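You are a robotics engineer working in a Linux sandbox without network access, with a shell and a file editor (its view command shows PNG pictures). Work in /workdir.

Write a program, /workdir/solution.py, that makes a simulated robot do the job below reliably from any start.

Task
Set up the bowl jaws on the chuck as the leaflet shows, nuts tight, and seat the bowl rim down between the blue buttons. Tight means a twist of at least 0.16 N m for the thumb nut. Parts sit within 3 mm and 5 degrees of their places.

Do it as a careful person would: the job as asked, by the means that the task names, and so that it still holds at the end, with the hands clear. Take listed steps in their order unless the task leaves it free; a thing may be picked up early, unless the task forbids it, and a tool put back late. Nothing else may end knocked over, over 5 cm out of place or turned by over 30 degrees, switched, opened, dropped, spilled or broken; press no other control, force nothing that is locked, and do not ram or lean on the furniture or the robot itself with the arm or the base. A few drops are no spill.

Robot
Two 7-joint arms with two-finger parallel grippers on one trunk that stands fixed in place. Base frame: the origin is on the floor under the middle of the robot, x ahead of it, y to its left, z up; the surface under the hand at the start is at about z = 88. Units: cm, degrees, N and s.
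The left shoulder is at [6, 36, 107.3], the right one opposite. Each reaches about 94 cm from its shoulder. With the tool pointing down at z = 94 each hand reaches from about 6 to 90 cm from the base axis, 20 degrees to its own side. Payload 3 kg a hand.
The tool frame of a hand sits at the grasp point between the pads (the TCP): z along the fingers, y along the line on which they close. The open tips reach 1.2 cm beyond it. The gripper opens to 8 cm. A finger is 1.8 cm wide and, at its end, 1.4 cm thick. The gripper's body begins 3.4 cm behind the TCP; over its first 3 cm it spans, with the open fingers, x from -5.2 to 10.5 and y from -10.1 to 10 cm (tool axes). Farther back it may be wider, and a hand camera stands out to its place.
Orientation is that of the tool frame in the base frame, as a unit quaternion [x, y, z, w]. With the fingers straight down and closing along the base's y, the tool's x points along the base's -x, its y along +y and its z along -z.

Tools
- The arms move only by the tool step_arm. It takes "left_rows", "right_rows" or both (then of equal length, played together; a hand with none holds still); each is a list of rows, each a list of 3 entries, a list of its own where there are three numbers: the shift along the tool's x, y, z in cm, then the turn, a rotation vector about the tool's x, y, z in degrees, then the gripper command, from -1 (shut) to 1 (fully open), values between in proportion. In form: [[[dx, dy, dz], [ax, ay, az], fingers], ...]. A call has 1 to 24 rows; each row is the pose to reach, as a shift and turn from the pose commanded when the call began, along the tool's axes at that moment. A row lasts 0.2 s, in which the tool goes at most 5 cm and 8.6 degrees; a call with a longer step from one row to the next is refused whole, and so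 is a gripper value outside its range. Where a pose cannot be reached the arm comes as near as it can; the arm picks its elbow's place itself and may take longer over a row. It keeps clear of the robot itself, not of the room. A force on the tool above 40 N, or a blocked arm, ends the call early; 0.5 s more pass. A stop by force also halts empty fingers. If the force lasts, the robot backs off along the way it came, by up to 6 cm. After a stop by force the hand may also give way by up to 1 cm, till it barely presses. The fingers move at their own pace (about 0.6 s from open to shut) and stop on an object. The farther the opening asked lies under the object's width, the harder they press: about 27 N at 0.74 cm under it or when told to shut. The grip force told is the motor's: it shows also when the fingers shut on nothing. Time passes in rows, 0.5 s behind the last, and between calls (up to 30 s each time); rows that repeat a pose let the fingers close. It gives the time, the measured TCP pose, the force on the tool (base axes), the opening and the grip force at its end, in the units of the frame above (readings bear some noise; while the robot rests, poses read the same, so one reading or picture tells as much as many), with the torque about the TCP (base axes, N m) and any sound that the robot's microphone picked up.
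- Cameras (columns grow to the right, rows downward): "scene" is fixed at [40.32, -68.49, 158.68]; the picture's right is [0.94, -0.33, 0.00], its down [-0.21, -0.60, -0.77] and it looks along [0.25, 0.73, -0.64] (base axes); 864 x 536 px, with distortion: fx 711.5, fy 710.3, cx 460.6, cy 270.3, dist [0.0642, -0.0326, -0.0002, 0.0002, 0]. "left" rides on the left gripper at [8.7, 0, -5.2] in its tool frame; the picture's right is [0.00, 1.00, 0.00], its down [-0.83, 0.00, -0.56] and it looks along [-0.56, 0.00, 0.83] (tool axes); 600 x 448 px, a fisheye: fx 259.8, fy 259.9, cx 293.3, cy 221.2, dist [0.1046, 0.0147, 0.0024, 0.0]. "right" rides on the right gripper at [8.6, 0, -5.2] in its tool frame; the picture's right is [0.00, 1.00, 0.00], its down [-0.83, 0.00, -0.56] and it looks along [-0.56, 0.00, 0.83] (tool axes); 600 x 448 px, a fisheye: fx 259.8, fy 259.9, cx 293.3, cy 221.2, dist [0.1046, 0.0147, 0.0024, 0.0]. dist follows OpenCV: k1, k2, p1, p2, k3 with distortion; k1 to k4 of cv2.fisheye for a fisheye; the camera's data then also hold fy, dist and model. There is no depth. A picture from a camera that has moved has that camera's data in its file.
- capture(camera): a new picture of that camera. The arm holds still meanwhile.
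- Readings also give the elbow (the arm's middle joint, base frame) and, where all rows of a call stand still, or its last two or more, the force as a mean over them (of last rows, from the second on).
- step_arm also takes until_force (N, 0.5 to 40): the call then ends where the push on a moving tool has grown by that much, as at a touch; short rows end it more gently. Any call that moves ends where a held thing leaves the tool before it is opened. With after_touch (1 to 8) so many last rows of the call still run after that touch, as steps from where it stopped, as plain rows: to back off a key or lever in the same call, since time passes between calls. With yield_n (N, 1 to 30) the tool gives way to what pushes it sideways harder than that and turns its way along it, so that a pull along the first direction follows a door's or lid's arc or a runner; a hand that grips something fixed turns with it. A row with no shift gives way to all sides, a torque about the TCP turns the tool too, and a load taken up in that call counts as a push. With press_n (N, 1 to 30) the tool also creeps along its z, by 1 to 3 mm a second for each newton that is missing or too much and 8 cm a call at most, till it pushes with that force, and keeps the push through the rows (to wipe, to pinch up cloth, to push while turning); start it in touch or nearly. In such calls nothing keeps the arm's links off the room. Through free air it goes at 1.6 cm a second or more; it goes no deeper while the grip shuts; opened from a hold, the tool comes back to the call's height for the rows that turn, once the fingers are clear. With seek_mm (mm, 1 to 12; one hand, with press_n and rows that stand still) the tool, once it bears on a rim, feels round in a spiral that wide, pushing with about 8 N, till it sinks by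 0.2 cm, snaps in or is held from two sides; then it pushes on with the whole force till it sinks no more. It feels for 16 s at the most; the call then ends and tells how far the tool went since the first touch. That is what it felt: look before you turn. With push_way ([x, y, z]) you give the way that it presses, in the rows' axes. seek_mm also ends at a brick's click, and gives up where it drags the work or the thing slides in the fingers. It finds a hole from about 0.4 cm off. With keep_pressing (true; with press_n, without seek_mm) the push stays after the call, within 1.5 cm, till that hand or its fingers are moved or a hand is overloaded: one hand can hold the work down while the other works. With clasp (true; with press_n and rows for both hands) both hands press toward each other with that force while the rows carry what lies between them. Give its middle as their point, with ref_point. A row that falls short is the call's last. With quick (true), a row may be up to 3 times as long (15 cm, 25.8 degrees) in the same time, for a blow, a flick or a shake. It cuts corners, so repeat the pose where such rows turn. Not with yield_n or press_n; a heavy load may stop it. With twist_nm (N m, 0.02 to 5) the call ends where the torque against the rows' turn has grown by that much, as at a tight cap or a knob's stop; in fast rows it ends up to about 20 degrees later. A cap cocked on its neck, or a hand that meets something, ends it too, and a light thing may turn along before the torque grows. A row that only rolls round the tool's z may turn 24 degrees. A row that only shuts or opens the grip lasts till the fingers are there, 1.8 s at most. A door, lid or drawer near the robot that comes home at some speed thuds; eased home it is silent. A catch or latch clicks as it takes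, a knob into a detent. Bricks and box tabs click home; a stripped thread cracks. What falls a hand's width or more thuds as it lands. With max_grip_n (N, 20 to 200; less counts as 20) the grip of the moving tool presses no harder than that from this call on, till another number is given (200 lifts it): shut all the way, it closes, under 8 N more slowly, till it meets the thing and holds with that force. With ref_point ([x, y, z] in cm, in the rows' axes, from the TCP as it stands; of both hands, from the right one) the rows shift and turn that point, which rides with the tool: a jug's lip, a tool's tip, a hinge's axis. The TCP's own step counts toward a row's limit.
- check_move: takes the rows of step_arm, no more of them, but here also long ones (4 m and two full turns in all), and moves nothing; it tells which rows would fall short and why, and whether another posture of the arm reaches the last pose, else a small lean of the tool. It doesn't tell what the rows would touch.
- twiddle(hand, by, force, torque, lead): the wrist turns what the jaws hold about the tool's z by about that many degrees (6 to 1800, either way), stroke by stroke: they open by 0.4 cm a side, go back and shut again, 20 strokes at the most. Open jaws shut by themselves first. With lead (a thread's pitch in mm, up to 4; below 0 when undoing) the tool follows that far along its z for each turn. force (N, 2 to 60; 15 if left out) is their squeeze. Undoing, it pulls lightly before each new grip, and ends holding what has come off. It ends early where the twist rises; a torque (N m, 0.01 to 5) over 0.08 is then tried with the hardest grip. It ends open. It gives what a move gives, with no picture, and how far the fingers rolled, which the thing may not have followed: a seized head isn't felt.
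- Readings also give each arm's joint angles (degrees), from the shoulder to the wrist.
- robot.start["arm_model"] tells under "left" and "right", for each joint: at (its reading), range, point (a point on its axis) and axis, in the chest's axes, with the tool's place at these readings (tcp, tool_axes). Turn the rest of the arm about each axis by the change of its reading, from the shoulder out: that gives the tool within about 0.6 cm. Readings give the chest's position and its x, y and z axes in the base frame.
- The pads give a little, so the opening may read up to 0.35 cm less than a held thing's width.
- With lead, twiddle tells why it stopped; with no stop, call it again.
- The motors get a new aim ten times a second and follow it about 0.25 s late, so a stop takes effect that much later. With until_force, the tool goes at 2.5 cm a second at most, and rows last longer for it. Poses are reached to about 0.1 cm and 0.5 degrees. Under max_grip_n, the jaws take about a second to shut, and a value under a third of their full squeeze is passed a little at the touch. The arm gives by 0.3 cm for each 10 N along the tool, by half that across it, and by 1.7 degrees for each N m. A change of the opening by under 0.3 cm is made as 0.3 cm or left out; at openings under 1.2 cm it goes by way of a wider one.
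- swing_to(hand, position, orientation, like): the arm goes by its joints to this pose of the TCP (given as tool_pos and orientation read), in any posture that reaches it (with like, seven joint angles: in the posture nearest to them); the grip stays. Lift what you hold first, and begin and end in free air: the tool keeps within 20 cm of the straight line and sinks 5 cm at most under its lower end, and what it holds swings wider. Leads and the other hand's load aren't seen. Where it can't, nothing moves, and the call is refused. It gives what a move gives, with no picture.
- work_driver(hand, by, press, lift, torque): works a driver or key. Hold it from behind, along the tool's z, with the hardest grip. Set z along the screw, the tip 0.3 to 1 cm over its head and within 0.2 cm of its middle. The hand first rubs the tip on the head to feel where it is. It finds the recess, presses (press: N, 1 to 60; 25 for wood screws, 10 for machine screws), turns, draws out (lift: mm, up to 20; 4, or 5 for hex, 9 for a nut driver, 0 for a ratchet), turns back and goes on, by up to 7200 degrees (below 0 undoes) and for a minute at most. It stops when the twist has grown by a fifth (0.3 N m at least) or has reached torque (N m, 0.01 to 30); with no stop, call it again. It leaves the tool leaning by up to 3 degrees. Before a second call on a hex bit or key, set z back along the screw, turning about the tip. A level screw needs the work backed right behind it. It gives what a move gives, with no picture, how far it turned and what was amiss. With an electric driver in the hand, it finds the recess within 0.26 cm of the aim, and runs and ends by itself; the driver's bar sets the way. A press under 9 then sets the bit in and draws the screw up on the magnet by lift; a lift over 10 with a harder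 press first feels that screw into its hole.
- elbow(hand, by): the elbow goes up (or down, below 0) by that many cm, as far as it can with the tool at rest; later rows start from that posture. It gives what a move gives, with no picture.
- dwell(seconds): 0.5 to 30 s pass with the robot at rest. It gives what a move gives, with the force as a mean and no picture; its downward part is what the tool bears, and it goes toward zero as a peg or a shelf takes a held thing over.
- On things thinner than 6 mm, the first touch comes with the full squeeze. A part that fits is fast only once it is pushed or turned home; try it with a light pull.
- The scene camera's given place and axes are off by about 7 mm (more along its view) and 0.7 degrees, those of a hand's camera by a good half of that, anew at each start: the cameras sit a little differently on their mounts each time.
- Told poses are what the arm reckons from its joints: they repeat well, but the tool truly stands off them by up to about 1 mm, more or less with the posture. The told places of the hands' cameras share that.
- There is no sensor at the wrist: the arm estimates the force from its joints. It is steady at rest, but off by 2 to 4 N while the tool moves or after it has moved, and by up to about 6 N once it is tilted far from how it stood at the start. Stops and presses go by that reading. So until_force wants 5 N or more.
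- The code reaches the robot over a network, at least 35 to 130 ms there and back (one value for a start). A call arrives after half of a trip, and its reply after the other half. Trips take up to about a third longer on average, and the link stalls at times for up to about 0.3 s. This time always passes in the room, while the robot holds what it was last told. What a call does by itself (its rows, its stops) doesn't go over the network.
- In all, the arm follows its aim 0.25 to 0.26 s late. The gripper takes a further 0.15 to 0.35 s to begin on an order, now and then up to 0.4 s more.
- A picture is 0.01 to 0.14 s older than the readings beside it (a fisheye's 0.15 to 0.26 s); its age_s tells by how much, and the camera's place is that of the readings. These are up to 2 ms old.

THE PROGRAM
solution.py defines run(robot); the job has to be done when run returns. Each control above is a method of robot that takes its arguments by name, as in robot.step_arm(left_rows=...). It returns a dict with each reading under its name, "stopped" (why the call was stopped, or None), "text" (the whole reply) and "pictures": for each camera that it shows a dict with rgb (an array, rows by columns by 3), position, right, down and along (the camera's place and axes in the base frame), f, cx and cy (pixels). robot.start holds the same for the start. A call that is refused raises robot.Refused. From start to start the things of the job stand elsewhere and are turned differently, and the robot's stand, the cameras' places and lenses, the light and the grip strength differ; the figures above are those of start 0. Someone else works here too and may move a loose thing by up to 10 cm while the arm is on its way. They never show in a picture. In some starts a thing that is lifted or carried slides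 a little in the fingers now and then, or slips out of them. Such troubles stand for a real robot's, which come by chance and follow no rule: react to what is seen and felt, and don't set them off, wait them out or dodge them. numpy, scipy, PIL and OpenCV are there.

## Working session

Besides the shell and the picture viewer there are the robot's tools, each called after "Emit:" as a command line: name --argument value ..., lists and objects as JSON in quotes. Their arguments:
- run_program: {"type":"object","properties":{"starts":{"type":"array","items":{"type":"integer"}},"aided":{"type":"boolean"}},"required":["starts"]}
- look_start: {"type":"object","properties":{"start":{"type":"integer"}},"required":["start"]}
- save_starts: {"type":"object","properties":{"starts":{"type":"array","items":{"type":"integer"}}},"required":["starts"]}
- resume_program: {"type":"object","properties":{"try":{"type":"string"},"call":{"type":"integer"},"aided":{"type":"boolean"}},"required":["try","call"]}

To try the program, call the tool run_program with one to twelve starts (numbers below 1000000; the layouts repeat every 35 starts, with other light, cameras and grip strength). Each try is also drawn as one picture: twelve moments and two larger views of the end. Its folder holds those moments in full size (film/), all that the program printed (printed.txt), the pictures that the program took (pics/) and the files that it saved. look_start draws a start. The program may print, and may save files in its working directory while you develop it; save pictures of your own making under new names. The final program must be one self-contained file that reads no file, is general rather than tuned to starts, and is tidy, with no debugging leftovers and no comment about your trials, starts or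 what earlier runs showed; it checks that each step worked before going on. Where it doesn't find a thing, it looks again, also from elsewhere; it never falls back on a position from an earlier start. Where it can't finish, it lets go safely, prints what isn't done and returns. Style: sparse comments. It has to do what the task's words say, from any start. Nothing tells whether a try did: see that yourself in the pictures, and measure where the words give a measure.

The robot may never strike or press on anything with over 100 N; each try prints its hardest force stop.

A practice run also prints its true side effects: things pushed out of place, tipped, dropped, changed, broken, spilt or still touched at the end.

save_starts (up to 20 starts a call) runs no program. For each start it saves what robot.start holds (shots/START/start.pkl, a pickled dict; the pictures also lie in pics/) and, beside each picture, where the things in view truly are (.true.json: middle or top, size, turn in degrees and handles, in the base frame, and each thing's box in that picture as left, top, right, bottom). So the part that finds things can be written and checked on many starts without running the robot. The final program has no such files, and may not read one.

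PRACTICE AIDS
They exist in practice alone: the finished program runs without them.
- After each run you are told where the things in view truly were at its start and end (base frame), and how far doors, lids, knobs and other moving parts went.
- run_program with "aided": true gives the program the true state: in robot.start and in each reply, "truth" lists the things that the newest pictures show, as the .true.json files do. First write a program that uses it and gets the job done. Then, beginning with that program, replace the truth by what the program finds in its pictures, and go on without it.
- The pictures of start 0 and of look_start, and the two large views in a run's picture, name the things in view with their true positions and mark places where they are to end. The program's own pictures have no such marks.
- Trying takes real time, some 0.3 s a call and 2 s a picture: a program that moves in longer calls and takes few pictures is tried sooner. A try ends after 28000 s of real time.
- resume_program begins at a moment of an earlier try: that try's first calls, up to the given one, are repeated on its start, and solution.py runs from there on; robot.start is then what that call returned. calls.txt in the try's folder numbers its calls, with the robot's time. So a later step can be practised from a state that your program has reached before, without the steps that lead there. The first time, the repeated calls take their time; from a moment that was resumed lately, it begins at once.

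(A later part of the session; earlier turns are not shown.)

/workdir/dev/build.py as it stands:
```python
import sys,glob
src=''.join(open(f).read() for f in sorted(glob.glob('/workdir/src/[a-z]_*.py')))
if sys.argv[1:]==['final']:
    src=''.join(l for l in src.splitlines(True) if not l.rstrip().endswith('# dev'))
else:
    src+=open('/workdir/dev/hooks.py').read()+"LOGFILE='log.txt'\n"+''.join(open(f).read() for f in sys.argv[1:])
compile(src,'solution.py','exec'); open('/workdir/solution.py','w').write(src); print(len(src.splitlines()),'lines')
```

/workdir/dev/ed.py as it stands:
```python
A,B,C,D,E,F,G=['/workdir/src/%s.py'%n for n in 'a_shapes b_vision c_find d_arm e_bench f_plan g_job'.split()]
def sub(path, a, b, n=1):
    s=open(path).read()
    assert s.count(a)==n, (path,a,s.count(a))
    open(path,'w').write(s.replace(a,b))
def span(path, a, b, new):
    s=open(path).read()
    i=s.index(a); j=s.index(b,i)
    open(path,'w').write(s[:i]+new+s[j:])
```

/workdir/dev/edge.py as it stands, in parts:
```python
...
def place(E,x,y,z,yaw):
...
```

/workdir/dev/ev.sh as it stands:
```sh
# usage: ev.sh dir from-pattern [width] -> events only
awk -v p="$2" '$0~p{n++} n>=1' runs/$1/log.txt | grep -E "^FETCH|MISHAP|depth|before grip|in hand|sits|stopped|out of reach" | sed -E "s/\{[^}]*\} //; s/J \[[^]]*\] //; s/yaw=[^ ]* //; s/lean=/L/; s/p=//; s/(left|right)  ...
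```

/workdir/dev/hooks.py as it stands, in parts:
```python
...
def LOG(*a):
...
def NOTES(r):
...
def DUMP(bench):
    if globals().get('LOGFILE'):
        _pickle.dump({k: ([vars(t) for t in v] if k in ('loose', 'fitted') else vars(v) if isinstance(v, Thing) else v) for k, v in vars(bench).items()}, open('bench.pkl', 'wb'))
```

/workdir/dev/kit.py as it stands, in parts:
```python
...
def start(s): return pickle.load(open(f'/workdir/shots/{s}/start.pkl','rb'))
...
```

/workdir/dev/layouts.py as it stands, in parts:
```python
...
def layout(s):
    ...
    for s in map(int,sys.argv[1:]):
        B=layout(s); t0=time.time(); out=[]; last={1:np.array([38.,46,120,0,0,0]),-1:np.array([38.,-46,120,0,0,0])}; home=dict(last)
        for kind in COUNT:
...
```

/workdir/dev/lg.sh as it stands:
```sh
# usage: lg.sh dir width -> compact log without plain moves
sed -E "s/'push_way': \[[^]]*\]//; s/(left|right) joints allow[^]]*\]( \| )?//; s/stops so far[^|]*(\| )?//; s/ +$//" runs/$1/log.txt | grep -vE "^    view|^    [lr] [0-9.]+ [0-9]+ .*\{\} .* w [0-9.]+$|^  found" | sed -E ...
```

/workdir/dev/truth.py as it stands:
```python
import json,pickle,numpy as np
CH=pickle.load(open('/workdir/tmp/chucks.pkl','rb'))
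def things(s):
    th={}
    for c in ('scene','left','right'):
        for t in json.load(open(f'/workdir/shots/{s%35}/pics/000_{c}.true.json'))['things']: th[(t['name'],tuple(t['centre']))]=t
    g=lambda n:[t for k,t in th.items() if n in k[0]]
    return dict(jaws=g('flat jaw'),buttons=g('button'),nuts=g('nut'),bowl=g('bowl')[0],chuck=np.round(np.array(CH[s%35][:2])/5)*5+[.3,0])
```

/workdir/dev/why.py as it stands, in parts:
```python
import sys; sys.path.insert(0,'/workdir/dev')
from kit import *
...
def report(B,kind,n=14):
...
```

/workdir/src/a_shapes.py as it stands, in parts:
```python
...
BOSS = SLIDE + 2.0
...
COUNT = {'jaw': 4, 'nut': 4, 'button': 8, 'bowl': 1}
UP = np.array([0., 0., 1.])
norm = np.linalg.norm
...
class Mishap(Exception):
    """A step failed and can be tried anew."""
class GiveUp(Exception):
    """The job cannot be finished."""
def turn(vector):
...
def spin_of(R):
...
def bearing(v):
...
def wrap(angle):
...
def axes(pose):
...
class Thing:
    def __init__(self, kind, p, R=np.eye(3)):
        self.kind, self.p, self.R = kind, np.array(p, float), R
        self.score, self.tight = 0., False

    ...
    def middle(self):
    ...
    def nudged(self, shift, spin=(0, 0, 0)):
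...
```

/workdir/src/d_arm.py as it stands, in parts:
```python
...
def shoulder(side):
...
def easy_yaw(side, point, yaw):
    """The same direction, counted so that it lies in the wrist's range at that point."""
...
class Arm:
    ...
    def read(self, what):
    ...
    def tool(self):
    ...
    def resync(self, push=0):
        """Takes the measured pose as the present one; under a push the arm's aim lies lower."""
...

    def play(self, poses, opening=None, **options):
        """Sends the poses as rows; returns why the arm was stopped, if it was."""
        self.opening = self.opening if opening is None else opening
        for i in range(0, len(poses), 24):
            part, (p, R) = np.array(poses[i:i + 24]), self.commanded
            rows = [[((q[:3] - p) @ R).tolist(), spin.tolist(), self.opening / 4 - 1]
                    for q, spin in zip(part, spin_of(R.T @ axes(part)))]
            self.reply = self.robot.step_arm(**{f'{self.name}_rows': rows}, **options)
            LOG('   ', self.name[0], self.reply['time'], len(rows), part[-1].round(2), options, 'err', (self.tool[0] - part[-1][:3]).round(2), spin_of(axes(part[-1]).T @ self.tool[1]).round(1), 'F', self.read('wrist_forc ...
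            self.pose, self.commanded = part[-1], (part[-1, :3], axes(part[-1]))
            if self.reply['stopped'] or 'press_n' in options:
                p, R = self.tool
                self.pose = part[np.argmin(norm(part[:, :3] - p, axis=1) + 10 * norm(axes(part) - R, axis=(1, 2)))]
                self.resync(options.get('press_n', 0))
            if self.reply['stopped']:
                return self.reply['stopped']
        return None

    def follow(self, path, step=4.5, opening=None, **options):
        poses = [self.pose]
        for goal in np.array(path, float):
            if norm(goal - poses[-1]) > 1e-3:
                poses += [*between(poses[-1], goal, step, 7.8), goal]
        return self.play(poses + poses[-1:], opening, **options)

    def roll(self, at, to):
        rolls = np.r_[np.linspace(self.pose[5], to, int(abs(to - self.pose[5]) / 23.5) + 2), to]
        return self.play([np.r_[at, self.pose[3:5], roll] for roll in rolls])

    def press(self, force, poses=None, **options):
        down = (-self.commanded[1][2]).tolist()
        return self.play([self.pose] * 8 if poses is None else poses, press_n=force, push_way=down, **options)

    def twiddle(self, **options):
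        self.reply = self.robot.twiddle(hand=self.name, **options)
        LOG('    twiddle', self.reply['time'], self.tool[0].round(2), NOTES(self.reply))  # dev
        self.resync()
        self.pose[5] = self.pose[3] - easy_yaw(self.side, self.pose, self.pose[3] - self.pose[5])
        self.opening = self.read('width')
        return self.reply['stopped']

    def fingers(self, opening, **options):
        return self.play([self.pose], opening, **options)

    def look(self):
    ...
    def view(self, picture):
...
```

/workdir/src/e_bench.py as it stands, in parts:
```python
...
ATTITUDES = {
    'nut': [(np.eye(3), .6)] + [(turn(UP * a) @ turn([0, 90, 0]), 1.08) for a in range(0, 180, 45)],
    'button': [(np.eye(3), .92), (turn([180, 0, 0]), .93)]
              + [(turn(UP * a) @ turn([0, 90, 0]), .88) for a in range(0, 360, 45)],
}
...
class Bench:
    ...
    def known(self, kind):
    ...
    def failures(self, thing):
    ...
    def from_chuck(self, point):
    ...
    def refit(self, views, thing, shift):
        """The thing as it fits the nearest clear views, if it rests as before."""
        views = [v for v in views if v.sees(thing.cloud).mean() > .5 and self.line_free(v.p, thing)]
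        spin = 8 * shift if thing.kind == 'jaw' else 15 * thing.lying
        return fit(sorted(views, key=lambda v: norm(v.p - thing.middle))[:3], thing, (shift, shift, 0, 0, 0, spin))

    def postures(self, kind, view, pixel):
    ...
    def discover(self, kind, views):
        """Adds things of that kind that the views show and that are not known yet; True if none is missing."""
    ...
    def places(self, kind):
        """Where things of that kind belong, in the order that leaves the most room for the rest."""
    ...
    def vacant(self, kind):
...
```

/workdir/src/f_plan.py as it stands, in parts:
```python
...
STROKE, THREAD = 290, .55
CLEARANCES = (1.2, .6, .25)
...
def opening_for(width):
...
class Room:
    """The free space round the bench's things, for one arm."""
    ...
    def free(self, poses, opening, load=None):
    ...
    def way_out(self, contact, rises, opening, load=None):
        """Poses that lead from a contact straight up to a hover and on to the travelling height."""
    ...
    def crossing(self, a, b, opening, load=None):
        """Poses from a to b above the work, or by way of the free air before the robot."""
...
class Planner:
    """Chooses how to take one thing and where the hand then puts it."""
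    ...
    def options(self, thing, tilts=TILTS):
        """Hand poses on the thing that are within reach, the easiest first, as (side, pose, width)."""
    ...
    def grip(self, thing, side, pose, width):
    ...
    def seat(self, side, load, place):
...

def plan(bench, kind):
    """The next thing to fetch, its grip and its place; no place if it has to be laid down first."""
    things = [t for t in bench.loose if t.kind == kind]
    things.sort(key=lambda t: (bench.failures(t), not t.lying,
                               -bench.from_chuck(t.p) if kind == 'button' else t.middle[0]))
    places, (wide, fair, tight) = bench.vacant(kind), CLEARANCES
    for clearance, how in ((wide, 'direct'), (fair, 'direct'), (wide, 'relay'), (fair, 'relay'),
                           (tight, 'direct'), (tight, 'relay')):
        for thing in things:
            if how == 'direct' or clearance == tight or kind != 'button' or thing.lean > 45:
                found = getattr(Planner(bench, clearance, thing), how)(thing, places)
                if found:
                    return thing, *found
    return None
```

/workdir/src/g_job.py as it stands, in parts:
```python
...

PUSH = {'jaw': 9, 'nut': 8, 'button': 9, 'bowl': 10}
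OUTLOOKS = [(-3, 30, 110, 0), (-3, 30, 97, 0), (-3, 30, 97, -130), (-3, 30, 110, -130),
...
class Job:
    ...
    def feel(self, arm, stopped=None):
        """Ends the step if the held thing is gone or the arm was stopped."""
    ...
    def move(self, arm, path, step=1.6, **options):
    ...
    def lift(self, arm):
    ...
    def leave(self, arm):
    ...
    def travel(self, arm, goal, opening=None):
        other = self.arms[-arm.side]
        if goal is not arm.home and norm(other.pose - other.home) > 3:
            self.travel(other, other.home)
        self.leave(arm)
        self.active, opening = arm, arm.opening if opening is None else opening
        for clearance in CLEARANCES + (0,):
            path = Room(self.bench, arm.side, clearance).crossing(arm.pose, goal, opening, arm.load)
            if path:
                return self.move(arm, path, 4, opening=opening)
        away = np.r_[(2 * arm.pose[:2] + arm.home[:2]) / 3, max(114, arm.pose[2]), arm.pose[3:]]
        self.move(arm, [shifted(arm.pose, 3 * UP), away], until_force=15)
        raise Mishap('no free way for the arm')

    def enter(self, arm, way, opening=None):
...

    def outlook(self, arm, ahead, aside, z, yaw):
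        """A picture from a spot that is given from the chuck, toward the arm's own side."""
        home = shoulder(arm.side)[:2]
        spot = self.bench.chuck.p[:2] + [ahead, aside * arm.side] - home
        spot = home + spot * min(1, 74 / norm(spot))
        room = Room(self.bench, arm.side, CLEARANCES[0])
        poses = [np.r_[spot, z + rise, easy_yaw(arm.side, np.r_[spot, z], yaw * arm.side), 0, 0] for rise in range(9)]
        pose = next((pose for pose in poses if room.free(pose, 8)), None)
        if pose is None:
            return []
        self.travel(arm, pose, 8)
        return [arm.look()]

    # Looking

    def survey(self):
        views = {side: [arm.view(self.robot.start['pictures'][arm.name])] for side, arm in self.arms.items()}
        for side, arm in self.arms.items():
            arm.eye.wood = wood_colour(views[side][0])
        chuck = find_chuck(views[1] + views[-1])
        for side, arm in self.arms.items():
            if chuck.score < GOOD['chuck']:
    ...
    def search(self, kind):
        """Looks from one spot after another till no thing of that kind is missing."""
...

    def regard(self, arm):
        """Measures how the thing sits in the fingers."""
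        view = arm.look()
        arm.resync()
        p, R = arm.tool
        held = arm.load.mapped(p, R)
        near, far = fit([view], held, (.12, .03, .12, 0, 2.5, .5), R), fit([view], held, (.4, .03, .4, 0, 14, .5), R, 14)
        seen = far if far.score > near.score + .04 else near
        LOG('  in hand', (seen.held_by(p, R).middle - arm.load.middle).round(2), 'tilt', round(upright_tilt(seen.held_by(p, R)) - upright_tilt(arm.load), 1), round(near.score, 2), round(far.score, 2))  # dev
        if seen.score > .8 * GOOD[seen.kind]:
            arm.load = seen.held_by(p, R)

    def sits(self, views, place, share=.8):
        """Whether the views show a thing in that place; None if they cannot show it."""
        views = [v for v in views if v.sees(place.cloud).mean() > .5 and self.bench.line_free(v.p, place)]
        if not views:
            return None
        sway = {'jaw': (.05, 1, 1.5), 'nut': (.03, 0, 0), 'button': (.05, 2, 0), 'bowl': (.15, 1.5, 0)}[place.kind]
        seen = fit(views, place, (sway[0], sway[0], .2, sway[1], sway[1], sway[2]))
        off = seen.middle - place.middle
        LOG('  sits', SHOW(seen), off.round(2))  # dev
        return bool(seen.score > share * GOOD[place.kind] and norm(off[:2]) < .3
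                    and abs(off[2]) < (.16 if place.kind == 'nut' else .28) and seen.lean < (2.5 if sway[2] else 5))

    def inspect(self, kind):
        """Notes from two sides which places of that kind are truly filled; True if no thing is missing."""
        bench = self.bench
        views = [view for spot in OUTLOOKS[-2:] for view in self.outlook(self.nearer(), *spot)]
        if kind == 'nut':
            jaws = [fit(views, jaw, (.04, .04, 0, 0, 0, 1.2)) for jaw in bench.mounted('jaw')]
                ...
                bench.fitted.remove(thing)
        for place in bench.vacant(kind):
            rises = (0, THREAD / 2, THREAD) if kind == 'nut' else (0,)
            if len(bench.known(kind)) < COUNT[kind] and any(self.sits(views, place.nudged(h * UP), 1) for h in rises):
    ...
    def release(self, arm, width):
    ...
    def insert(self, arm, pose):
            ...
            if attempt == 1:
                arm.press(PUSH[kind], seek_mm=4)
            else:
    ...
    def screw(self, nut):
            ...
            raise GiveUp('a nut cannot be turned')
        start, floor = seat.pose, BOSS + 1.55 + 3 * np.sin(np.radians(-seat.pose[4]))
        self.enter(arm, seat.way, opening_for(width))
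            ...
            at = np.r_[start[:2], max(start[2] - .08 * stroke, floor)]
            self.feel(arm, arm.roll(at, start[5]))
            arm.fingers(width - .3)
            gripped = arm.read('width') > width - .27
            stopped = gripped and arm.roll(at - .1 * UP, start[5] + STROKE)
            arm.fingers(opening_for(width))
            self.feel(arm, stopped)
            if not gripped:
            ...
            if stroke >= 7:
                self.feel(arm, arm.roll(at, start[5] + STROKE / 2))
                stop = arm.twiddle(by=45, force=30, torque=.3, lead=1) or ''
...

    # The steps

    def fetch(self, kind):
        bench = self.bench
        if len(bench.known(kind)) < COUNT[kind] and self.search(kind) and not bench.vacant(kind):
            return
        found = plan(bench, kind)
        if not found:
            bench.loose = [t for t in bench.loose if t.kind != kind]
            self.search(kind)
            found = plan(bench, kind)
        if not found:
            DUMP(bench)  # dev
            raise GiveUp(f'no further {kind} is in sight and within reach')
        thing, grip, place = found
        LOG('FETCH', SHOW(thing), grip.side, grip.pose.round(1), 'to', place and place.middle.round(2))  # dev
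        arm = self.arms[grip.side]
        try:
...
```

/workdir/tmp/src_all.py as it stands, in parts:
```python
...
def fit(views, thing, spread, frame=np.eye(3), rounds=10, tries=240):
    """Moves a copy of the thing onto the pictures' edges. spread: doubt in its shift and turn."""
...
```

```bash
cd /workdir && python - <<'EOF'
import sys; sys.path.insert(0,'/workdir/dev')
from ed import *
span(D,"    def play(self","    def follow(",'''    def play(self, poses, opening=None, **options):
        """Sends the poses as rows, the present one first; returns why the arm was stopped, if it was."""
        self.opening = self.opening if opening is None else opening
        askew = spin_of(self.commanded[1].T @ axes(self.pose))
        if norm(askew) > 6:
            self.send(np.zeros((24, 3)), np.linspace(0, askew, 24))
            self.commanded = self.commanded[0], axes(self.pose)
        for i in range(0, len(poses), 24):
            part, (p, R) = np.array(poses[i:i + 24]), self.commanded
            stopped = self.send((part[:, :3] - p) @ R, spin_of(R.T @ axes(part)), **options)
            LOG('   ', self.name[0], self.reply['time'], len(part), part[-1].round(2), options, 'err', (self.tool[0] - part[-1][:3]).round(2), spin_of(axes(part[-1]).T @ self.tool[1]).round(1), 'F', self.read('wrist_force'), 'J', np.round(self.read('joint angles')).astype(int), 'w', self.read('width'), NOTES(self.reply))  # dev
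            self.pose, self.commanded = part[-1], (part[-1, :3], axes(part[-1]))
            p, R = self.tool
            if 'press_n' not in options and (norm(p - self.pose[:3]) > .9 or norm(spin_of(R.T @ axes(self.pose))) > 5):
                stopped = stopped or 'the arm fell short'
            if stopped or 'press_n' in options:
                self.pose = part[np.argmin(norm(part[:, :3] - p, axis=1) + 10 * norm(axes(part) - R, axis=(1, 2)))]
                self.resync(0 if stopped else options['press_n'])
            if stopped:
                return stopped
        return None

    def send(self, shifts, spins, **options):
        rows = [[shift.tolist(), spin.tolist(), self.opening / 4 - 1] for shift, spin in zip(shifts, spins)]
        self.reply = self.robot.step_arm(**{f'{self.name}_rows': rows}, **options)
        return self.reply['stopped']

    @property
    def winding(self):
        return abs(self.read('joint angles')[2])

    def unwind(self):
        """Brings the arm, which stands at home, back to its plain posture."""
        quaternion = Rotation.from_matrix(axes(self.home)).as_quat()
        with contextlib.suppress(self.robot.Refused):
            self.reply = self.robot.swing_to(hand=self.name, position=self.home[:3].tolist(),
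                                             orientation=quaternion.tolist(), like=[-17, -41, 0, 135, 0, 86, -17])
        LOG('  unwind', self.name, self.reply['time'], self.read('joint angles'), NOTES(self.reply))  # dev
        self.resync()

''')
span(D,"    def roll(self","    def press(",'''    def rolled(self, at, to):
        """Poses that lead to a point nearby and then roll the hand there."""
        rolls = np.r_[np.linspace(self.pose[5], to, int(abs(to - self.pose[5]) / 23.5) + 2), to]
        return [np.r_[at, self.pose[3:5], roll] for roll in rolls]

''')
sub(D,'''        return self.play([self.pose] * 8 if poses is None else poses, press_n=force, push_way=down, **options)''','''        return self.play(poses, press_n=force, push_way=down, **options)''')
sub(D,"def press(self, force, poses=None, **options)","def press(self, force, poses, **options)")
sub(G,"arm.press(PUSH[kind], seek_mm=4)","arm.press(PUSH[kind], [arm.pose] * 8, seek_mm=4)")
sub(G,'''            self.feel(arm, arm.roll(at, start[5]))
''','''            self.feel(arm, arm.play(arm.rolled(at, start[5])))
''')
sub(G,'''            stopped = gripped and arm.roll(at - .1 * UP, start[5] + STROKE)
            arm.fingers(opening_for(width))
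''','''            stopped = gripped and arm.press(PUSH['nut'], arm.rolled(at, start[5] + STROKE))
            self.release(arm, width)
''')
sub(G,"self.feel(arm, arm.roll(at, start[5] + STROKE / 2))","self.feel(arm, arm.play(arm.rolled(at, start[5] + STROKE / 2)))")
sub(G,'''        self.leave(arm)
        self.active, opening''','''        if goal is not arm.home and arm.winding > (70 if arm.load else 35):
            self.travel(arm, arm.home)
        self.leave(arm)
        self.active, opening''')
sub(G,'''                return self.move(arm, path, 4, opening=opening)
''','''                self.move(arm, path, 4, opening=opening)
                if goal is arm.home and arm.winding > 12:
                    arm.unwind()
                return
''')
sub(G,'''                    and abs(off[2]) < (.16 if place.kind == 'nut' else .28) and seen.lean''','''                    and -.6 < off[2] < (.16 if place.kind == 'nut' else .28) and seen.lean''')
sub(G,"rises = (0, THREAD / 2, THREAD) if","rises = (0, THREAD) if")
EOF
cat > /tmp/t.py <<'EOF'
import sys; sys.path.insert(0,'/workdir/dev')
from why import *
B=layout(11); B.chuck.p[:2]=75.59,-5.07; B.leaflet=Thing('leaflet',(92.38,-20.32,88),turn(UP*.4))
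B.loose=[t for t in B.loose if t.kind!='jaw']+[Thing('jaw',(89.9,16.55,88),turn(UP*-96.8))]
B.fitted=[p for p in B.places('jaw') if abs(wrap(p.yaw-180))>5]
report(B,'jaw',12); t0=time.time(); p=plan(B,'jaw'); print(p and p[1].pose, time.time()-t0)
EOF
python /tmp/t.py
```

```text
jaw p=[89.9  16.55 88.  ] yaw=-96.8 lean=0.0 s=0.00 chuck [75.59 -5.07] leaf [ 92. -20.] others []
   8 L-7/-22=4:jaw L-187/22=4:jaw L-7/-28=4:jaw L-7/-32=4:jaw L-187/28=4:jaw L-7/-35=4:jaw L-7/-38=4:jaw L-187/34=4:jaw
None 0.14716434478759766
```

```bash
cd /workdir && python - <<'EOF'
import sys; sys.path.insert(0,'/workdir/dev')
from ed import *
s=open(F).read(); i=s.index("def plan(bench")
open(F,'w').write(s[:i]+'''def shuts_in(bench, place, thing):
    """Whether a jaw in that place would leave the hand no room to take a loose one."""
    later = copy.copy(bench)
    later.fitted, later.loose = bench.fitted + [place], [t for t in bench.loose if t.kind != 'jaw']
    planner = Planner(later, CLEARANCES[1])
    return not any(planner.grip(thing, *option) for option in planner.options(thing))


def plan(bench, kind):
    """The next thing to fetch, its grip and its place; no place if it has to be laid down first."""
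    things = [t for t in bench.loose if t.kind == kind]
    things.sort(key=lambda t: (bench.failures(t), not t.lying,
                               -bench.from_chuck(t.p) if kind == 'button' else t.middle[0]))
    vacant, (wide, fair, tight) = bench.vacant(kind), CLEARANCES
    victims = [[t for t in things if kind == 'jaw' and shuts_in(bench, place, t)] for place in vacant]
    things.sort(key=lambda t: not any(t in shut for shut in victims))
    for choosy, (clearance, how) in itertools.product((True, False)[not any(victims):], (
            (wide, 'direct'), (fair, 'direct'), (wide, 'relay'), (fair, 'relay'), (tight, 'direct'), (tight, 'relay'))):
        for thing in things:
            places = [place for place, shut in zip(vacant, victims) if not choosy or set(shut) <= {thing}]
            if places and (how == 'direct' or clearance == tight or kind != 'button' or thing.lean > 45):
                found = getattr(Planner(bench, clearance, thing), how)(thing, places)
                if found:
                    return thing, *found
    return None
''')
sub(A,"self.score, self.tight = 0., False","self.score, self.tight, self.views = 0., False, []")
sub(E,'''        return fit(sorted(views, key=lambda v: norm(v.p - thing.middle))[:3], thing, (shift, shift, 0, 0, 0, spin))
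''','''        views = sorted(views, key=lambda v: norm(v.p - thing.middle))[:3]
        seen = fit(views, thing, (shift, shift, 0, 0, 0, spin))
        seen.views = views
        return seen
''')
span(G,"    def outlook(self","    # Looking",'''    def picture_from(self, arm, spot, z, yaws):
        home = shoulder(arm.side)[:2]
        spot = home + (spot - home) * min(1, 74 / norm(spot - home))
        room = Room(self.bench, arm.side, CLEARANCES[0])
        poses = (np.r_[spot, z + rise, easy_yaw(arm.side, np.r_[spot, z], yaw), 0, 0] for rise in range(12) for yaw in yaws)
        pose = next((pose for pose in poses if room.way_out(pose, [2], 8)), None)
        if pose is None:
            return []
        self.enter(arm, room.way_out(pose, [2], 8), 8)
        return [arm.look()]

    def outlook(self, arm, ahead, aside, z, yaw):
        """A picture from a spot that is given from the chuck, toward the arm's own side."""
        return self.picture_from(arm, self.bench.chuck.p[:2] + [ahead, aside * arm.side], z, [yaw * arm.side])

''')
EOF
sed -n '/def enter/,/def outlook/p' src/g_job.py | head -20
```

```text
    def enter(self, arm, way, opening=None):
        self.travel(arm, way[2], opening)
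        arm.way = way
        self.move(arm, way[1::-1])

    def picture_from(self, arm, spot, z, yaws):
        home = shoulder(arm.side)[:2]
        spot = home + (spot - home) * min(1, 74 / norm(spot - home))
        room = Room(self.bench, arm.side, CLEARANCES[0])
        poses = (np.r_[spot, z + rise, easy_yaw(arm.side, np.r_[spot, z], yaw), 0, 0] for rise in range(12) for yaw in yaws)
        pose = next((pose for pose in poses if room.way_out(pose, [2], 8)), None)
        if pose is None:
            return []
        self.enter(arm, room.way_out(pose, [2], 8), 8)
        return [arm.look()]

    def outlook(self, arm, ahead, aside, z, yaw):
```

```bash
cd /workdir && python - <<'EOF'
import sys; sys.path.insert(0,'/workdir/dev')
from ed import *
span(G,"    def picture_from(self","    def outlook(",'''    def picture_from(self, arm, spot, z, yaws):
        home = shoulder(arm.side)[:2]
        spot = home + (spot - home) * min(1, 74 / norm(spot - home))
        room = Room(self.bench, arm.side, CLEARANCES[0])
        for rise, yaw in itertools.product(range(12), yaws):
            pose = np.r_[spot, z + rise, easy_yaw(arm.side, np.r_[spot, z], yaw), 0, 0]
            if room.free(pose, 8):
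                self.travel(arm, pose, 8)
                return [arm.look()]
        return []

''')
sub(G,'''    def regard(self, arm):''','''    def confirm(self, thing):
        """Seen from one side only, a small thing's posture is in doubt: looks from the other side too."""
        rays = [(view.p - thing.middle) / norm(view.p - thing.middle) for view in thing.views]
        if rays and min(a @ b for a in rays for b in rays) > .93:
            arm = min(self.arms.values(), key=lambda a: norm(shoulder(a.side) - thing.p) - 8 * (a is self.active))
            views = self.picture_from(arm, thing.middle[:2], thing.middle[2] + 12,
                                      bearing(rays[0]) + np.array([0, 45, -45, 90, -90]))
            self.bench.loose.remove(thing)
            self.bench.discover(thing.kind, thing.views + views)

    def regard(self, arm):''')
span(G,"    def fetch(self","        thing, grip, place = found",'''    def fetch(self, kind):
        bench = self.bench
        for _ in range(2):
            if len(bench.known(kind)) < COUNT[kind] and self.search(kind) and not bench.vacant(kind):
                return
            for thing in [t for t in bench.loose if t.kind == kind and kind in ATTITUDES]:
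                self.confirm(thing)
            found = plan(bench, kind)
            if found:
                break
            DUMP(bench)  # dev
            bench.loose = [t for t in bench.loose if t.kind != kind]
        else:
            raise GiveUp(f'no further {kind} is in sight and within reach')
''')
sub('/workdir/dev/hooks.py',"[vars(t) for t in v] if k in","[dict(vars(t), views=[]) for t in v] if k in")
sub('/workdir/dev/hooks.py',"vars(v) if isinstance","dict(vars(v), views=[]) if isinstance")
sub('/workdir/dev/layouts.py',"        B=layout(s); t0","        B=layout(s%35)\n        if s>=35:\n            r=np.random.default_rng(s); B.loose=[t.nudged(np.r_[r.normal(0,.12,2),0],UP*r.normal(0,.7)) for t in B.loose]\n        t0")
EOF
python /tmp/t.py | tail -1; cat dev/all.sh; nproc
```

```text
None 0.36486268043518066
cd /workdir; rm -f tmp/fail*
(python dev/layouts.py $(seq 0 2 34) > tmp/l0.txt 2>&1 &  python dev/layouts.py $(seq 1 2 34) > tmp/l1.txt 2>&1; wait); sort -n tmp/l0.txt tmp/l1.txt | cut -c1-200 > tmp/l.txt
2
```

```bash
cd /workdir && cat >> dev/hooks.py <<'EOF'
_print = print
def print(*a):
    if not globals().get('LOGFILE') or not str(a[0]).startswith('Trying'):
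        _print(*a)
EOF
python dev/build.py && sed -i 's/seq 0 2 34/seq $((0+${1:-0})) 2 $((34+${1:-0}))/; s/seq 1 2 34/seq $((1+${1:-0})) 2 $((34+${1:-0}))/' dev/all.sh && (sh dev/all.sh 35 > /dev/null 2>&1 &)
```

```text
1411 lines
```

Emit:
run_program --starts '[35,37,45,53]'

```text
start 35: the program ran to its end; ended at 1690 s after 666 calls; force stops 9, the hardest at 58 N; side effects: none; picture: runs/022_start35/film.png
truly, at the start (base frame, cm): flat jaw middle [63.1, 45.2, 89.0], turned -90.0 degrees; flat jaw middle [63.0, 29.7, 89.0], turned -79.0 degrees; flat jaw middle [81.3, 43.7, 89.0], turned 93.0 degrees; flat jaw middle [82.1, 31.4, 89.0], turned -90.0 degrees; jaw button middle [56.0, -3.9, 90.0], turned 178.0 degrees; jaw button middle [55.9, -8.7, 90.0], turned 178.0 degrees; jaw button middle [55.7, -13.5, 90.0], turned 178.0 degrees; jaw button middle [55.6, -18.3, 90.0], turned 178.0 degrees; jaw button middle [60.8, -4.1, 90.0], turned 178.0 degrees; jaw button middle [60.7, -8.9, 90.0], turned 178.0 degrees; jaw button middle [60.5, -13.7, 90.0], turned 178.0 degrees; jaw button middle [60.4, -18.5, 90.0], turned 178.0 degrees; upturned cherry bowl middle [75.4, -10.3, 91.6], turned -176.0 degrees; thumb nut middle [62.1, -25.6, 88.6], turned -104.0 degrees; thumb nut middle [73.3, -30.3, 88.6], turned 177.0 degrees; thumb nut middle [78.6, -25.6, 88.6], turned 158.0 degrees
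truly, at the end (base frame, cm): flat jaw middle [76.9, 10.0, 97.9], turned 0.0 degrees; flat jaw middle [64.3, 10.0, 97.9], turned 179.0 degrees; flat jaw middle [70.6, 16.3, 97.9], turned 90.0 degrees; flat jaw middle [70.7, 3.7, 97.9], turned -90.0 degrees; jaw button middle [56.0, -3.9, 90.0], turned 178.0 degrees; jaw button middle [55.9, -8.7, 90.0], turned 178.0 degrees; jaw button middle [55.7, -13.5, 90.0], turned 178.0 degrees; jaw button middle [55.6, -18.3, 90.0], turned 178.0 degrees; jaw button middle [60.8, -4.1, 90.0], turned 178.0 degrees; jaw button middle [60.7, -8.9, 90.0], turned 178.0 degrees; jaw button middle [60.5, -13.7, 90.0], turned 178.0 degrees; jaw button middle [60.4, -18.5, 90.0], turned 178.0 degrees; upturned cherry bowl middle [75.4, -10.3, 91.6], turned -176.0 degrees; thumb nut middle [70.6, 5.7, 99.5], turned -35.0 degrees; thumb nut middle [66.3, 10.0, 99.5], turned -115.0 degrees; thumb nut middle [90.1, -22.7, 88.6], turned -178.0 degrees
Stopped: too many tries. Not fitted: 3 x nut, 8 x button, 1 x bowl

start 37: the program ran to its end; ended at 1388 s after 585 calls; force stops 0; side effects: none; picture: runs/022_start37/film.png
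truly, at the start (base frame, cm): flat jaw middle [63.1, 45.2, 89.0], turned -90.0 degrees; flat jaw middle [65.0, 26.7, 89.0], turned 173.0 degrees; flat jaw middle [81.3, 46.3, 89.0], turned -91.0 degrees; flat jaw middle [84.2, 31.6, 89.0], turned -68.0 degrees; jaw button middle [58.5, 1.2, 90.0], turned 172.0 degrees; jaw button middle [57.8, -3.5, 90.0], turned 172.0 degrees; jaw button middle [57.2, -8.3, 90.0], turned 172.0 degrees; jaw button middle [56.5, -13.1, 90.0], turned 172.0 degrees; jaw button middle [63.3, 0.6, 90.0], turned 172.0 degrees; jaw button middle [62.6, -4.2, 90.0], turned 172.0 degrees; jaw button middle [61.9, -9.0, 90.0], turned 172.0 degrees; jaw button middle [65.0, -14.3, 88.9], turned -99.0 degrees; upturned cherry bowl middle [77.1, -13.6, 91.6], turned 180.0 degrees; thumb nut middle [55.7, -21.9, 88.6], turned -161.0 degrees; thumb nut middle [74.0, -28.0, 88.6], turned 101.0 degrees; thumb nut middle [78.5, -26.5, 88.6], turned -36.0 degrees
truly, at the end (base frame, cm): flat jaw middle [76.9, 9.9, 97.9], turned -2.0 degrees; flat jaw middle [70.6, 16.3, 97.9], turned 89.0 degrees; flat jaw middle [70.5, 3.7, 97.9], turned -91.0 degrees; flat jaw middle [64.3, 10.0, 97.9], turned 180.0 degrees; jaw button middle [62.6, 6.7, 98.2], turned -74.0 degrees; jaw button middle [62.6, 13.3, 98.2], turned -152.0 degrees; jaw button middle [67.4, 18.0, 98.2], turned -136.0 degrees; jaw button middle [78.6, 13.1, 98.2], turned -143.0 degrees; jaw button middle [67.2, 2.1, 98.2], turned -157.0 degrees; jaw button middle [73.8, 2.0, 98.2], turned 166.0 degrees; jaw button middle [78.4, 6.5, 98.2], turned 91.0 degrees; jaw button middle [73.9, 17.9, 98.2], turned 154.0 degrees; upturned cherry bowl middle [70.5, 9.9, 101.3], turned 180.0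 degrees
Jaws, nuts, buttons and bowl are in place.

start 45: the program ran to its end; ended at 1689 s after 751 calls; force stops 1, the hardest at 40 N; side effects: none; picture: runs/022_start45/film.png
truly, at the start (base frame, cm): flat jaw middle [62.0, 45.7, 89.0], turned -90.0 degrees; flat jaw middle [62.7, 30.8, 89.0], turned -84.0 degrees; flat jaw middle [87.2, 46.2, 89.0], turned -90.0 degrees; flat jaw middle [85.3, 33.8, 89.0], turned -89.0 degrees; jaw button middle [57.1, 3.9, 90.0], turned 177.0 degrees; jaw button middle [56.8, -0.9, 90.0], turned 177.0 degrees; jaw button middle [56.5, -5.7, 90.0], turned 177.0 degrees; jaw button middle [56.3, -10.5, 90.0], turned 177.0 degrees; jaw button middle [61.9, 3.6, 90.0], turned 177.0 degrees; jaw button middle [61.6, -1.2, 90.0], turned 177.0 degrees; jaw button middle [61.3, -6.0, 90.0], turned 177.0 degrees; jaw button middle [61.0, -10.8, 90.0], turned 177.0 degrees; upturned cherry bowl middle [76.2, -5.7, 91.6], turned -179.0 degrees; thumb nut middle [60.8, -16.0, 88.6], turned 156.0 degrees; thumb nut middle [69.9, -20.3, 88.6], turned 153.0 degrees; thumb nut middle [76.9, -24.1, 88.6], turned -68.0 degrees
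truly, at the end (base frame, cm): flat jaw middle [76.9, 9.9, 97.9], turned -2.0 degrees; flat jaw middle [70.6, 16.3, 97.9], turned 90.0 degrees; flat jaw middle [64.3, 9.9, 97.9], turned -180.0 degrees; flat jaw middle [70.5, 3.7, 97.9], turned -91.0 degrees; jaw button middle [62.6, 13.2, 98.2], turned 164.0 degrees; jaw button middle [73.8, 2.0, 98.2], turned 170.0 degrees; jaw button middle [78.4, 6.5, 98.2], turned -146.0 degrees; jaw button middle [62.7, 6.6, 98.2], turned -171.0 degrees; jaw button middle [67.2, 2.1, 98.2], turned -152.0 degrees; jaw button middle [67.2, 17.9, 98.2], turned 115.0 degrees; upturned cherry bowl middle [70.7, 10.0, 101.3], turned 161.0 degrees
Jaws, nuts, buttons and bowl are in place.

start 53: the program ran to its end; ended at 887 s after 381 calls; force stops 2, the hardest at 51 N; side effects: none; picture: runs/022_start53/film.png
truly, at the start (base frame, cm): flat jaw middle [64.0, 52.9, 89.0], turned -92.0 degrees; flat jaw middle [62.2, 38.4, 89.0], turned -81.0 degrees; flat jaw middle [84.9, 51.2, 89.0], turned -102.0 degrees; flat jaw middle [84.8, 37.4, 89.0], turned -93.0 degrees; jaw button middle [54.6, -0.1, 90.0], turned -171.0 degrees; jaw button middle [55.3, -4.8, 90.0], turned -171.0 degrees; jaw button middle [56.1, -9.5, 90.0], turned -171.0 degrees; jaw button middle [56.9, -14.3, 90.0], turned -171.0 degrees; jaw button middle [59.3, 0.7, 90.0], turned -171.0 degrees; jaw button middle [60.1, -4.0, 90.0], turned -171.0 degrees; jaw button middle [60.9, -8.7, 90.0], turned -171.0 degrees; jaw button middle [61.6, -13.5, 90.0], turned -171.0 degrees; upturned cherry bowl middle [75.4, -9.5, 91.6], turned 175.0 degrees; thumb nut middle [56.3, -21.4, 88.6], turned -163.0 degrees; thumb nut middle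 [70.5, -24.4, 88.6], turned -62.0 degrees; thumb nut middle [78.7, -25.5, 88.6], turned 151.0 degrees
truly, at the end (base frame, cm): flat jaw middle [70.5, 21.3, 97.9], turned 90.0 degrees; flat jaw middle [76.9, 15.0, 97.9], turned 0.0 degrees; flat jaw middle [64.3, 15.0, 97.9], turned -180.0 degrees; flat jaw middle [70.7, 8.7, 97.9], turned -88.0 degrees; jaw button middle [54.6, -0.1, 90.0], turned -171.0 degrees; jaw button middle [55.3, -4.8, 90.0], turned -171.0 degrees; jaw button middle [56.1, -9.5, 90.0], turned -171.0 degrees; jaw button middle [56.9, -14.3, 90.0], turned -171.0 degrees; jaw button middle [59.3, 0.7, 90.0], turned -171.0 degrees; jaw button middle [60.1, -4.0, 90.0], turned -171.0 degrees; jaw button middle [60.9, -8.7, 90.0], turned -171.0 degrees; jaw button middle [61.6, -13.5, 90.0], turned -171.0 degrees; upturned cherry bowl middle [75.4, -9.5, 91.6], turned 175.0 degrees; thumb nut middle [74.9, 15.0, 99.5], turned -52.0 degrees; thumb nut middle [70.5, -24.4, 88.6], turned -62.0 degrees; thumb nut middle [78.7, -25.5, 88.6], turned 151.0 degrees
Stopped: too many tries. Not fitted: 4 x nut, 8 x button, 1 x bowl
```

```bash
cd /workdir && for s in 35 37 45 53; do echo "== $s"; grep -E "MISHAP|unwind" runs/022_start$s/log.txt | cut -c1-70 | sed -E 's/ [0-9.]+ \[.*//; s/row [0-9]+//' | sort | uniq -c; done; sh dev/lg.sh 022_start53 330 | awk '/FETCH nut/{n++} n>=1' | sed -E "s/J \[[^]]*\] //; s/yaw=[^ ]* //;s/\{[^}]*\}//" | cut -c1-210 | head -22
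```

```text
== 35
      1   unwind left
      2   unwind right
      1 MISHAP a jaw slipped out of the fingers
      2 MISHAP stopped in  (right hand): the force on the tool passed it
      7 MISHAP stopped in  (right hand): the force on the tool passed its
== 37
      3   unwind left
      2   unwind right
== 45
      3   unwind left
      3   unwind right
      1 MISHAP stopped in  (left hand): the force on the tool passed its
      3 MISHAP stopped in  (left hand): the held thing left the tool; th
      1 MISHAP stopped in  (right hand): the held thing left the tool; th
== 53
      1   unwind left
      1   unwind right
      1 MISHAP stopped in  (left hand): the force on the tool passed its
      1 MISHAP stopped in  (left hand): the force on the tool passed its 
      5 MISHAP stopped in  (left hand): the held thing left the tool; th
FETCH nut p=[ 56.32 -21.32 88. ] lean=0.0 s=0.78 1 [ 56.3 -21.3 89.4 -70. 0. 0. ] to [74.9 15.03 99.5 ]
 before grip nut p=[ 56.3 -21.45 88. ] lean=0.0 s=0.90 [-0.03 -0.14 0. ]
 l 239.4 12 [ 56.3 -21.45 89.42 -70. 0. 0. ]  err [-0.03 -0.05 -0.04] [0. 0. 0.3] F [-1.0, 1.0, -0.5] w 3.28
 in hand [0.01 0.08 0.02] tilt 0.6 0.9 0.9
 l 254.2 7 [ 74.98 15.06 102.1 -16.93 0. -100. ]  err [ 0.07 -0.01 0.01] [-0.3 -0.1 0. ] F [-1.5, -1.8, 1.5] w 2.12
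 l 256.8 10 [ 74.98 15.06 102.1 -16.93 0. -100. ]  err [-0.05 0.01 -1.21] [-0.4 -0.1 0.2] F [-7.3, -0.1, 5.5] w 2.12
 l 262.1 24 [ 74.76 15. 100.89 -16.93 0. 72.7 ]  err [ 0.16 -0.11 -0.05] [-0.6 -0.1 -0. ] F [0.2, -1.0, 7.8] w 2.12
 depth -0.01
 l 277.6 7 [ 74.9 15.03 100.87 -16.93 0. -100. ]  err [-0.03 -0.05 0.01] [ 0.3 -0.2 0. ] F [-0.4, -0.7, 0.3] w 3.22
 l 284.5 15 [ 74.9 15.03 100.79 -16.93 0. 190. ]  err [ 0.02 -0.04 -0.17] [ 0.1 0.2 -0.2] F [-4.3, -0.6, 8.3] w 2.12
 l 295.8 15 [ 74.9 15.03 100.71 -16.93 0. 190. ]  err [ 0.01 -0.05 -0.2 ] [-0.1 0.4 0. ] F [-1.7, -0.3, 9.3] w 2.0
 l 307.3 15 [ 74.9 15.03 100.63 -16.93 0. 190. ]  err [-0.02 -0.02 -0.17] [ 0. 0.1 -0.1] F [-2.6, 0.0, 9.1] w 2.12
 l 318.6 15 [ 74.9 15.03 100.55 -16.93 0. 190. ]  err [ 0.01 -0.02 -0.17] [-0.1 0.1 0.3] F [-6.5, 1.8, 7.4] w 2.0
 l 330.0 15 [ 74.9 15.03 100.47 -16.93 0. 190. ]  err [-0.04 -0.03 -0.14] [0.3 0.4 0. ] F [-1.5, 1.6, 7.3] w 2.12
 l 341.5 15 [ 74.9 15.03 100.45 -16.93 0. 190. ]  err [-0.02 -0.02 -0.11] [-0.1 0. 0.1] F [-1.8, 1.5, 6.4] w 2.0
 l 353.3 15 [ 74.9 15.03 100.45 -16.93 0. 190. ]  err [ 0.07 -0.08 -0.35] [ 0.1 0.1 -0.2] F [0.5, 1.2, 5.4] w 2.14
 twiddle 372.4 [ 74.92 15.02 100.45] fingers rolled: 45.0 | strokes: 2
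 l 381.4 15 [ 74.9 15.03 100.45 -16.93 0. 190. ]  err [ 0.32 -0.23 -0.52] [-0.1 0.6 -0.6] F [9.1, -2.7, 4.8] w 2.65
 twiddle 401.5 [ 74.92 15.41 100.49] fingers rolled: 45.0 | strokes: 2
 l 410.5 15 [ 74.9 15.03 100.45 -16.93 0. 190. ]  err [ 0.06 -0.07 -0.32] [ 0.2 0.4 -0.4] F [-0.2, 0.0, 8.1] w 2.11
 twiddle 421.6 [ 74.96 15.12 100.41] fingers rolled: 45.0 | strokes: 1
 l 430.5 15 [ 74.9 15.03 100.45 -16.93 0. 190. ]  err [ 0.05 -0.06 -0.32] [ 0.1 0.1 -0.2] F [0.5, -0.7, 7.1] w 2.11
```

```bash
cd /workdir && f() { grep -B$3 -m$4 -E "$2" runs/$1/log.txt | grep -vE "MISHAP|view" | sed -E "s/J \[[^]]*\] //; s/, 'push_way': \[[^]]*\]//; s/(left|right) joints allow[^]]*\]( \| )?//; s/stopped in row ([0-9]+) \([a-z]+ hand\): /ST\1 /; s/  +/ /g" | cut -c1-175; }; f 022_start45 "MISHAP" 2 5; echo; f 022_start35 "MISHAP stop" 3 2; cat tmp/l.txt | grep -E "FAIL|!|TOPPLE|Error" | cut -c1-200
```

```text
 l 418.8 2 [ 74.49 7.92 100.28 -20.8 0. 79.18] {} err [-0.01 0. -0.04] [-0.1 -0.1 0.4] F [0.9, -1.1, 4.1] w 1.89 
 l 420.3 1 [ 74.49 7.92 100.28 -20.8 0. 79.18] {} err [-0.01 0.03 -0.04] [ 0.1 -0.1 0.4] F [-0.2, -0.8, 0.1] w 3.31 
--
 l 475.9 2 [ 74.84 8.01 99.95 -20.8 0. 69.52] {} err [-0.02 -0.03 0.11] [-0.2 0.2 0.3] F [0.3, -6.6, -0.5] w 1.89 
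 l 477.9 1 [ 74.84 8.01 99.95 -20.8 0. 69.52] {} err [ 0. -0.03 0.1 ] [-0.1 0.2 0.3] F [-0.4, -0.7, -0.4] w 3.28 
--
 l 559.6 2 [ 74.26 9.83 100.23 -20.8 0. 150.36] {} err [-0.01 0. -0.01] [0.1 0.4 0.2] F [3.8, -2.1, 0.6] w 1.99 
 l 560.8 1 [ 74.26 9.83 100.23 -20.8 0. 150.36] {} err [-0.14 -0.03 -0.13] [0.1 0.4 0.2] F [0.0, -1.1, 0.0] w 3.29 
--
 l 619.6 2 [ 74.51 7.89 99.92 -20.8 0. 75.84] {} err [-0.02 -0.03 -0.03] [ 0. 0. -0.] F [1.4, -3.6, -0.2] w 1.76 
 l 620.7 1 [ 74.51 7.89 99.92 -20.8 0. 75.84] {} err [ 0.11 -0.05 0. ] [-0.2 -0.1 -0.3] F [6.4, -6.3, 0.3] w 3.15 
--
 r 1013.9 2 [ 65.46 11.12 99.85 37.31 0. -82.59] {} err [-0.01 0.01 -0.01] [-0.1 0.1 -0. ] F [2.7, 5.3, -0.3] w 1.85 
 r 1015.0 1 [ 65.46 11.12 99.85 37.31 0. -82.59] {} err [-0.01 -0.1 0.04] [-0.1 0.1 0.5] F [0.9, 1.9, -0.4] w 3.25 

 r 499.7 15 [ 70.7 5.73 100.45 32.82 0. 100. ] {'press_n': 8} err [-0.77 -0.6 -0.59] [ 1.2 1.1 -105.3] F [-4.0, -2.7, 3.1] w 2.83 ST11 the force on the tool passed its limit a
 r 501.2 2 [69.93 5.13 99.86 32.82 0. -5.36] {} err [-0.24 -0.29 -0.1 ] [0. 0.3 0.1] F [-7.7, -5.7, 1.5] w 2.18 
 r 502.9 1 [69.93 5.13 99.86 32.82 0. -5.36] {} err [-0.26 -0.27 -0.15] [0.1 0.3 0.3] F [0.1, 0.5, 0.9] w 3.25 
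--
 r 535.3 15 [ 70.7 5.73 100.71 32.82 0. 100. ] {'press_n': 8} err [-1.17 -0.82 -1.01] [ 1. 1.5 -99.8] F [-3.0, -1.8, 0.8] w 2.07 ST11 the force on the tool passed its limit at
 r 536.4 2 [69.53 4.91 99.7 32.82 0. 0.19] {} err [-0.1 -0.07 0.01] [-0.3 -0.3 0.4] F [-1.3, -3.6, -0.1] w 1.88 
 r 537.4 1 [69.53 4.91 99.7 32.82 0. 0.19] {} err [-0.12 0.07 0.08] [-0.3 -0.3 -0.1] F [-0.7, 0.8, -0.1] w 3.28 
    if not Room(B,g.side,.25).crossing(g.way[2],seat.way[2],op,load): note+='!C'
AttributeError: 'NoneType' object has no attribute 'way'
TypeError: print() got an unexpected keyword argument 'flush'
```

```bash
cd /workdir && python - <<'EOF'
import sys; sys.path.insert(0,'/workdir/dev')
from ed import *
span(G,"        start, floor = seat.pose","    # The steps",'''        start, floor = seat.pose, BOSS + 1.58 + 3 * np.sin(np.radians(-seat.pose[4]))
        self.enter(arm, seat.way, opening_for(width))
        self.move(arm, [start], .5, until_force=12)
        stiff = False
        for stroke in range(12):
            at = np.r_[start[:2], max(start[2] - .08 * stroke, floor)]
            arm.resync()
            self.feel(arm, arm.play(arm.rolled(at, start[5] + STROKE / 2 * stiff)))
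            arm.fingers(0)
            if abs(arm.read('width') - width + .1) > .3:
                self.release(arm, width)
                self.bench.fitted.remove(nut)
                raise Mishap('a nut is not on its stud')
            sweep, pace = (60, 2.8) if stiff else (STROKE, 23.5)
            stopped = arm.play(arm.rolled(at - .08 * UP, arm.pose[5] + sweep, pace), twist_nm=TWIST)
            LOG('  stroke', stroke, round(arm.pose[5] - start[5]), arm.read('moment')[2], arm.read('width'), bool(stopped))  # dev
            self.release(arm, width)
            LOG('   free', arm.read('moment')[2])  # dev
            if stopped and 'torque' not in stopped:
                raise Mishap(stopped)
            if stopped and stiff:
                self.lift(arm)
                nut.tight = self.sits([arm.look()], nut) is not False
                if nut.tight:
                    return
                break
            stiff = bool(stopped) or stroke >= 8 and not stiff
        raise Mishap('a nut does not run down its stud')

''')
sub(G,"PUSH = {","TWIST = .25\nPUSH = {")
sub(D,"def rolled(self, at, to):","def rolled(self, at, to, pace=23.5):")
sub(D,"self.pose[5]) / 23.5) + 2)","self.pose[5]) / pace) + 2)")
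span(D,"    def twiddle(","    def fingers(","")
sub('/workdir/dev/hooks.py',"def print(*a):","def print(*a, **k):")
sub('/workdir/dev/hooks.py',"_print(*a)","_print(*a, **k)")
sub('/workdir/dev/layouts.py',"                if not Room(B,g.side,.25).crossing(g.way[2],seat","                if not seat: out.append('!NOSEAT'+str(t.p.round())); B.loose.append(t); pickle.dump((B,kind),open(f'/workdir/tmp/fail{s}{kind}.pkl','wb')); B.loose.remove(t); B.fitted.append(B.vacant(kind)[0]); continue\n                if not Room(B,g.side,.25).crossing(g.way[2],seat")
EOF
python dev/build.py; (sh dev/all.sh 35 > /dev/null 2>&1 &)
```

```text
1407 lines
```

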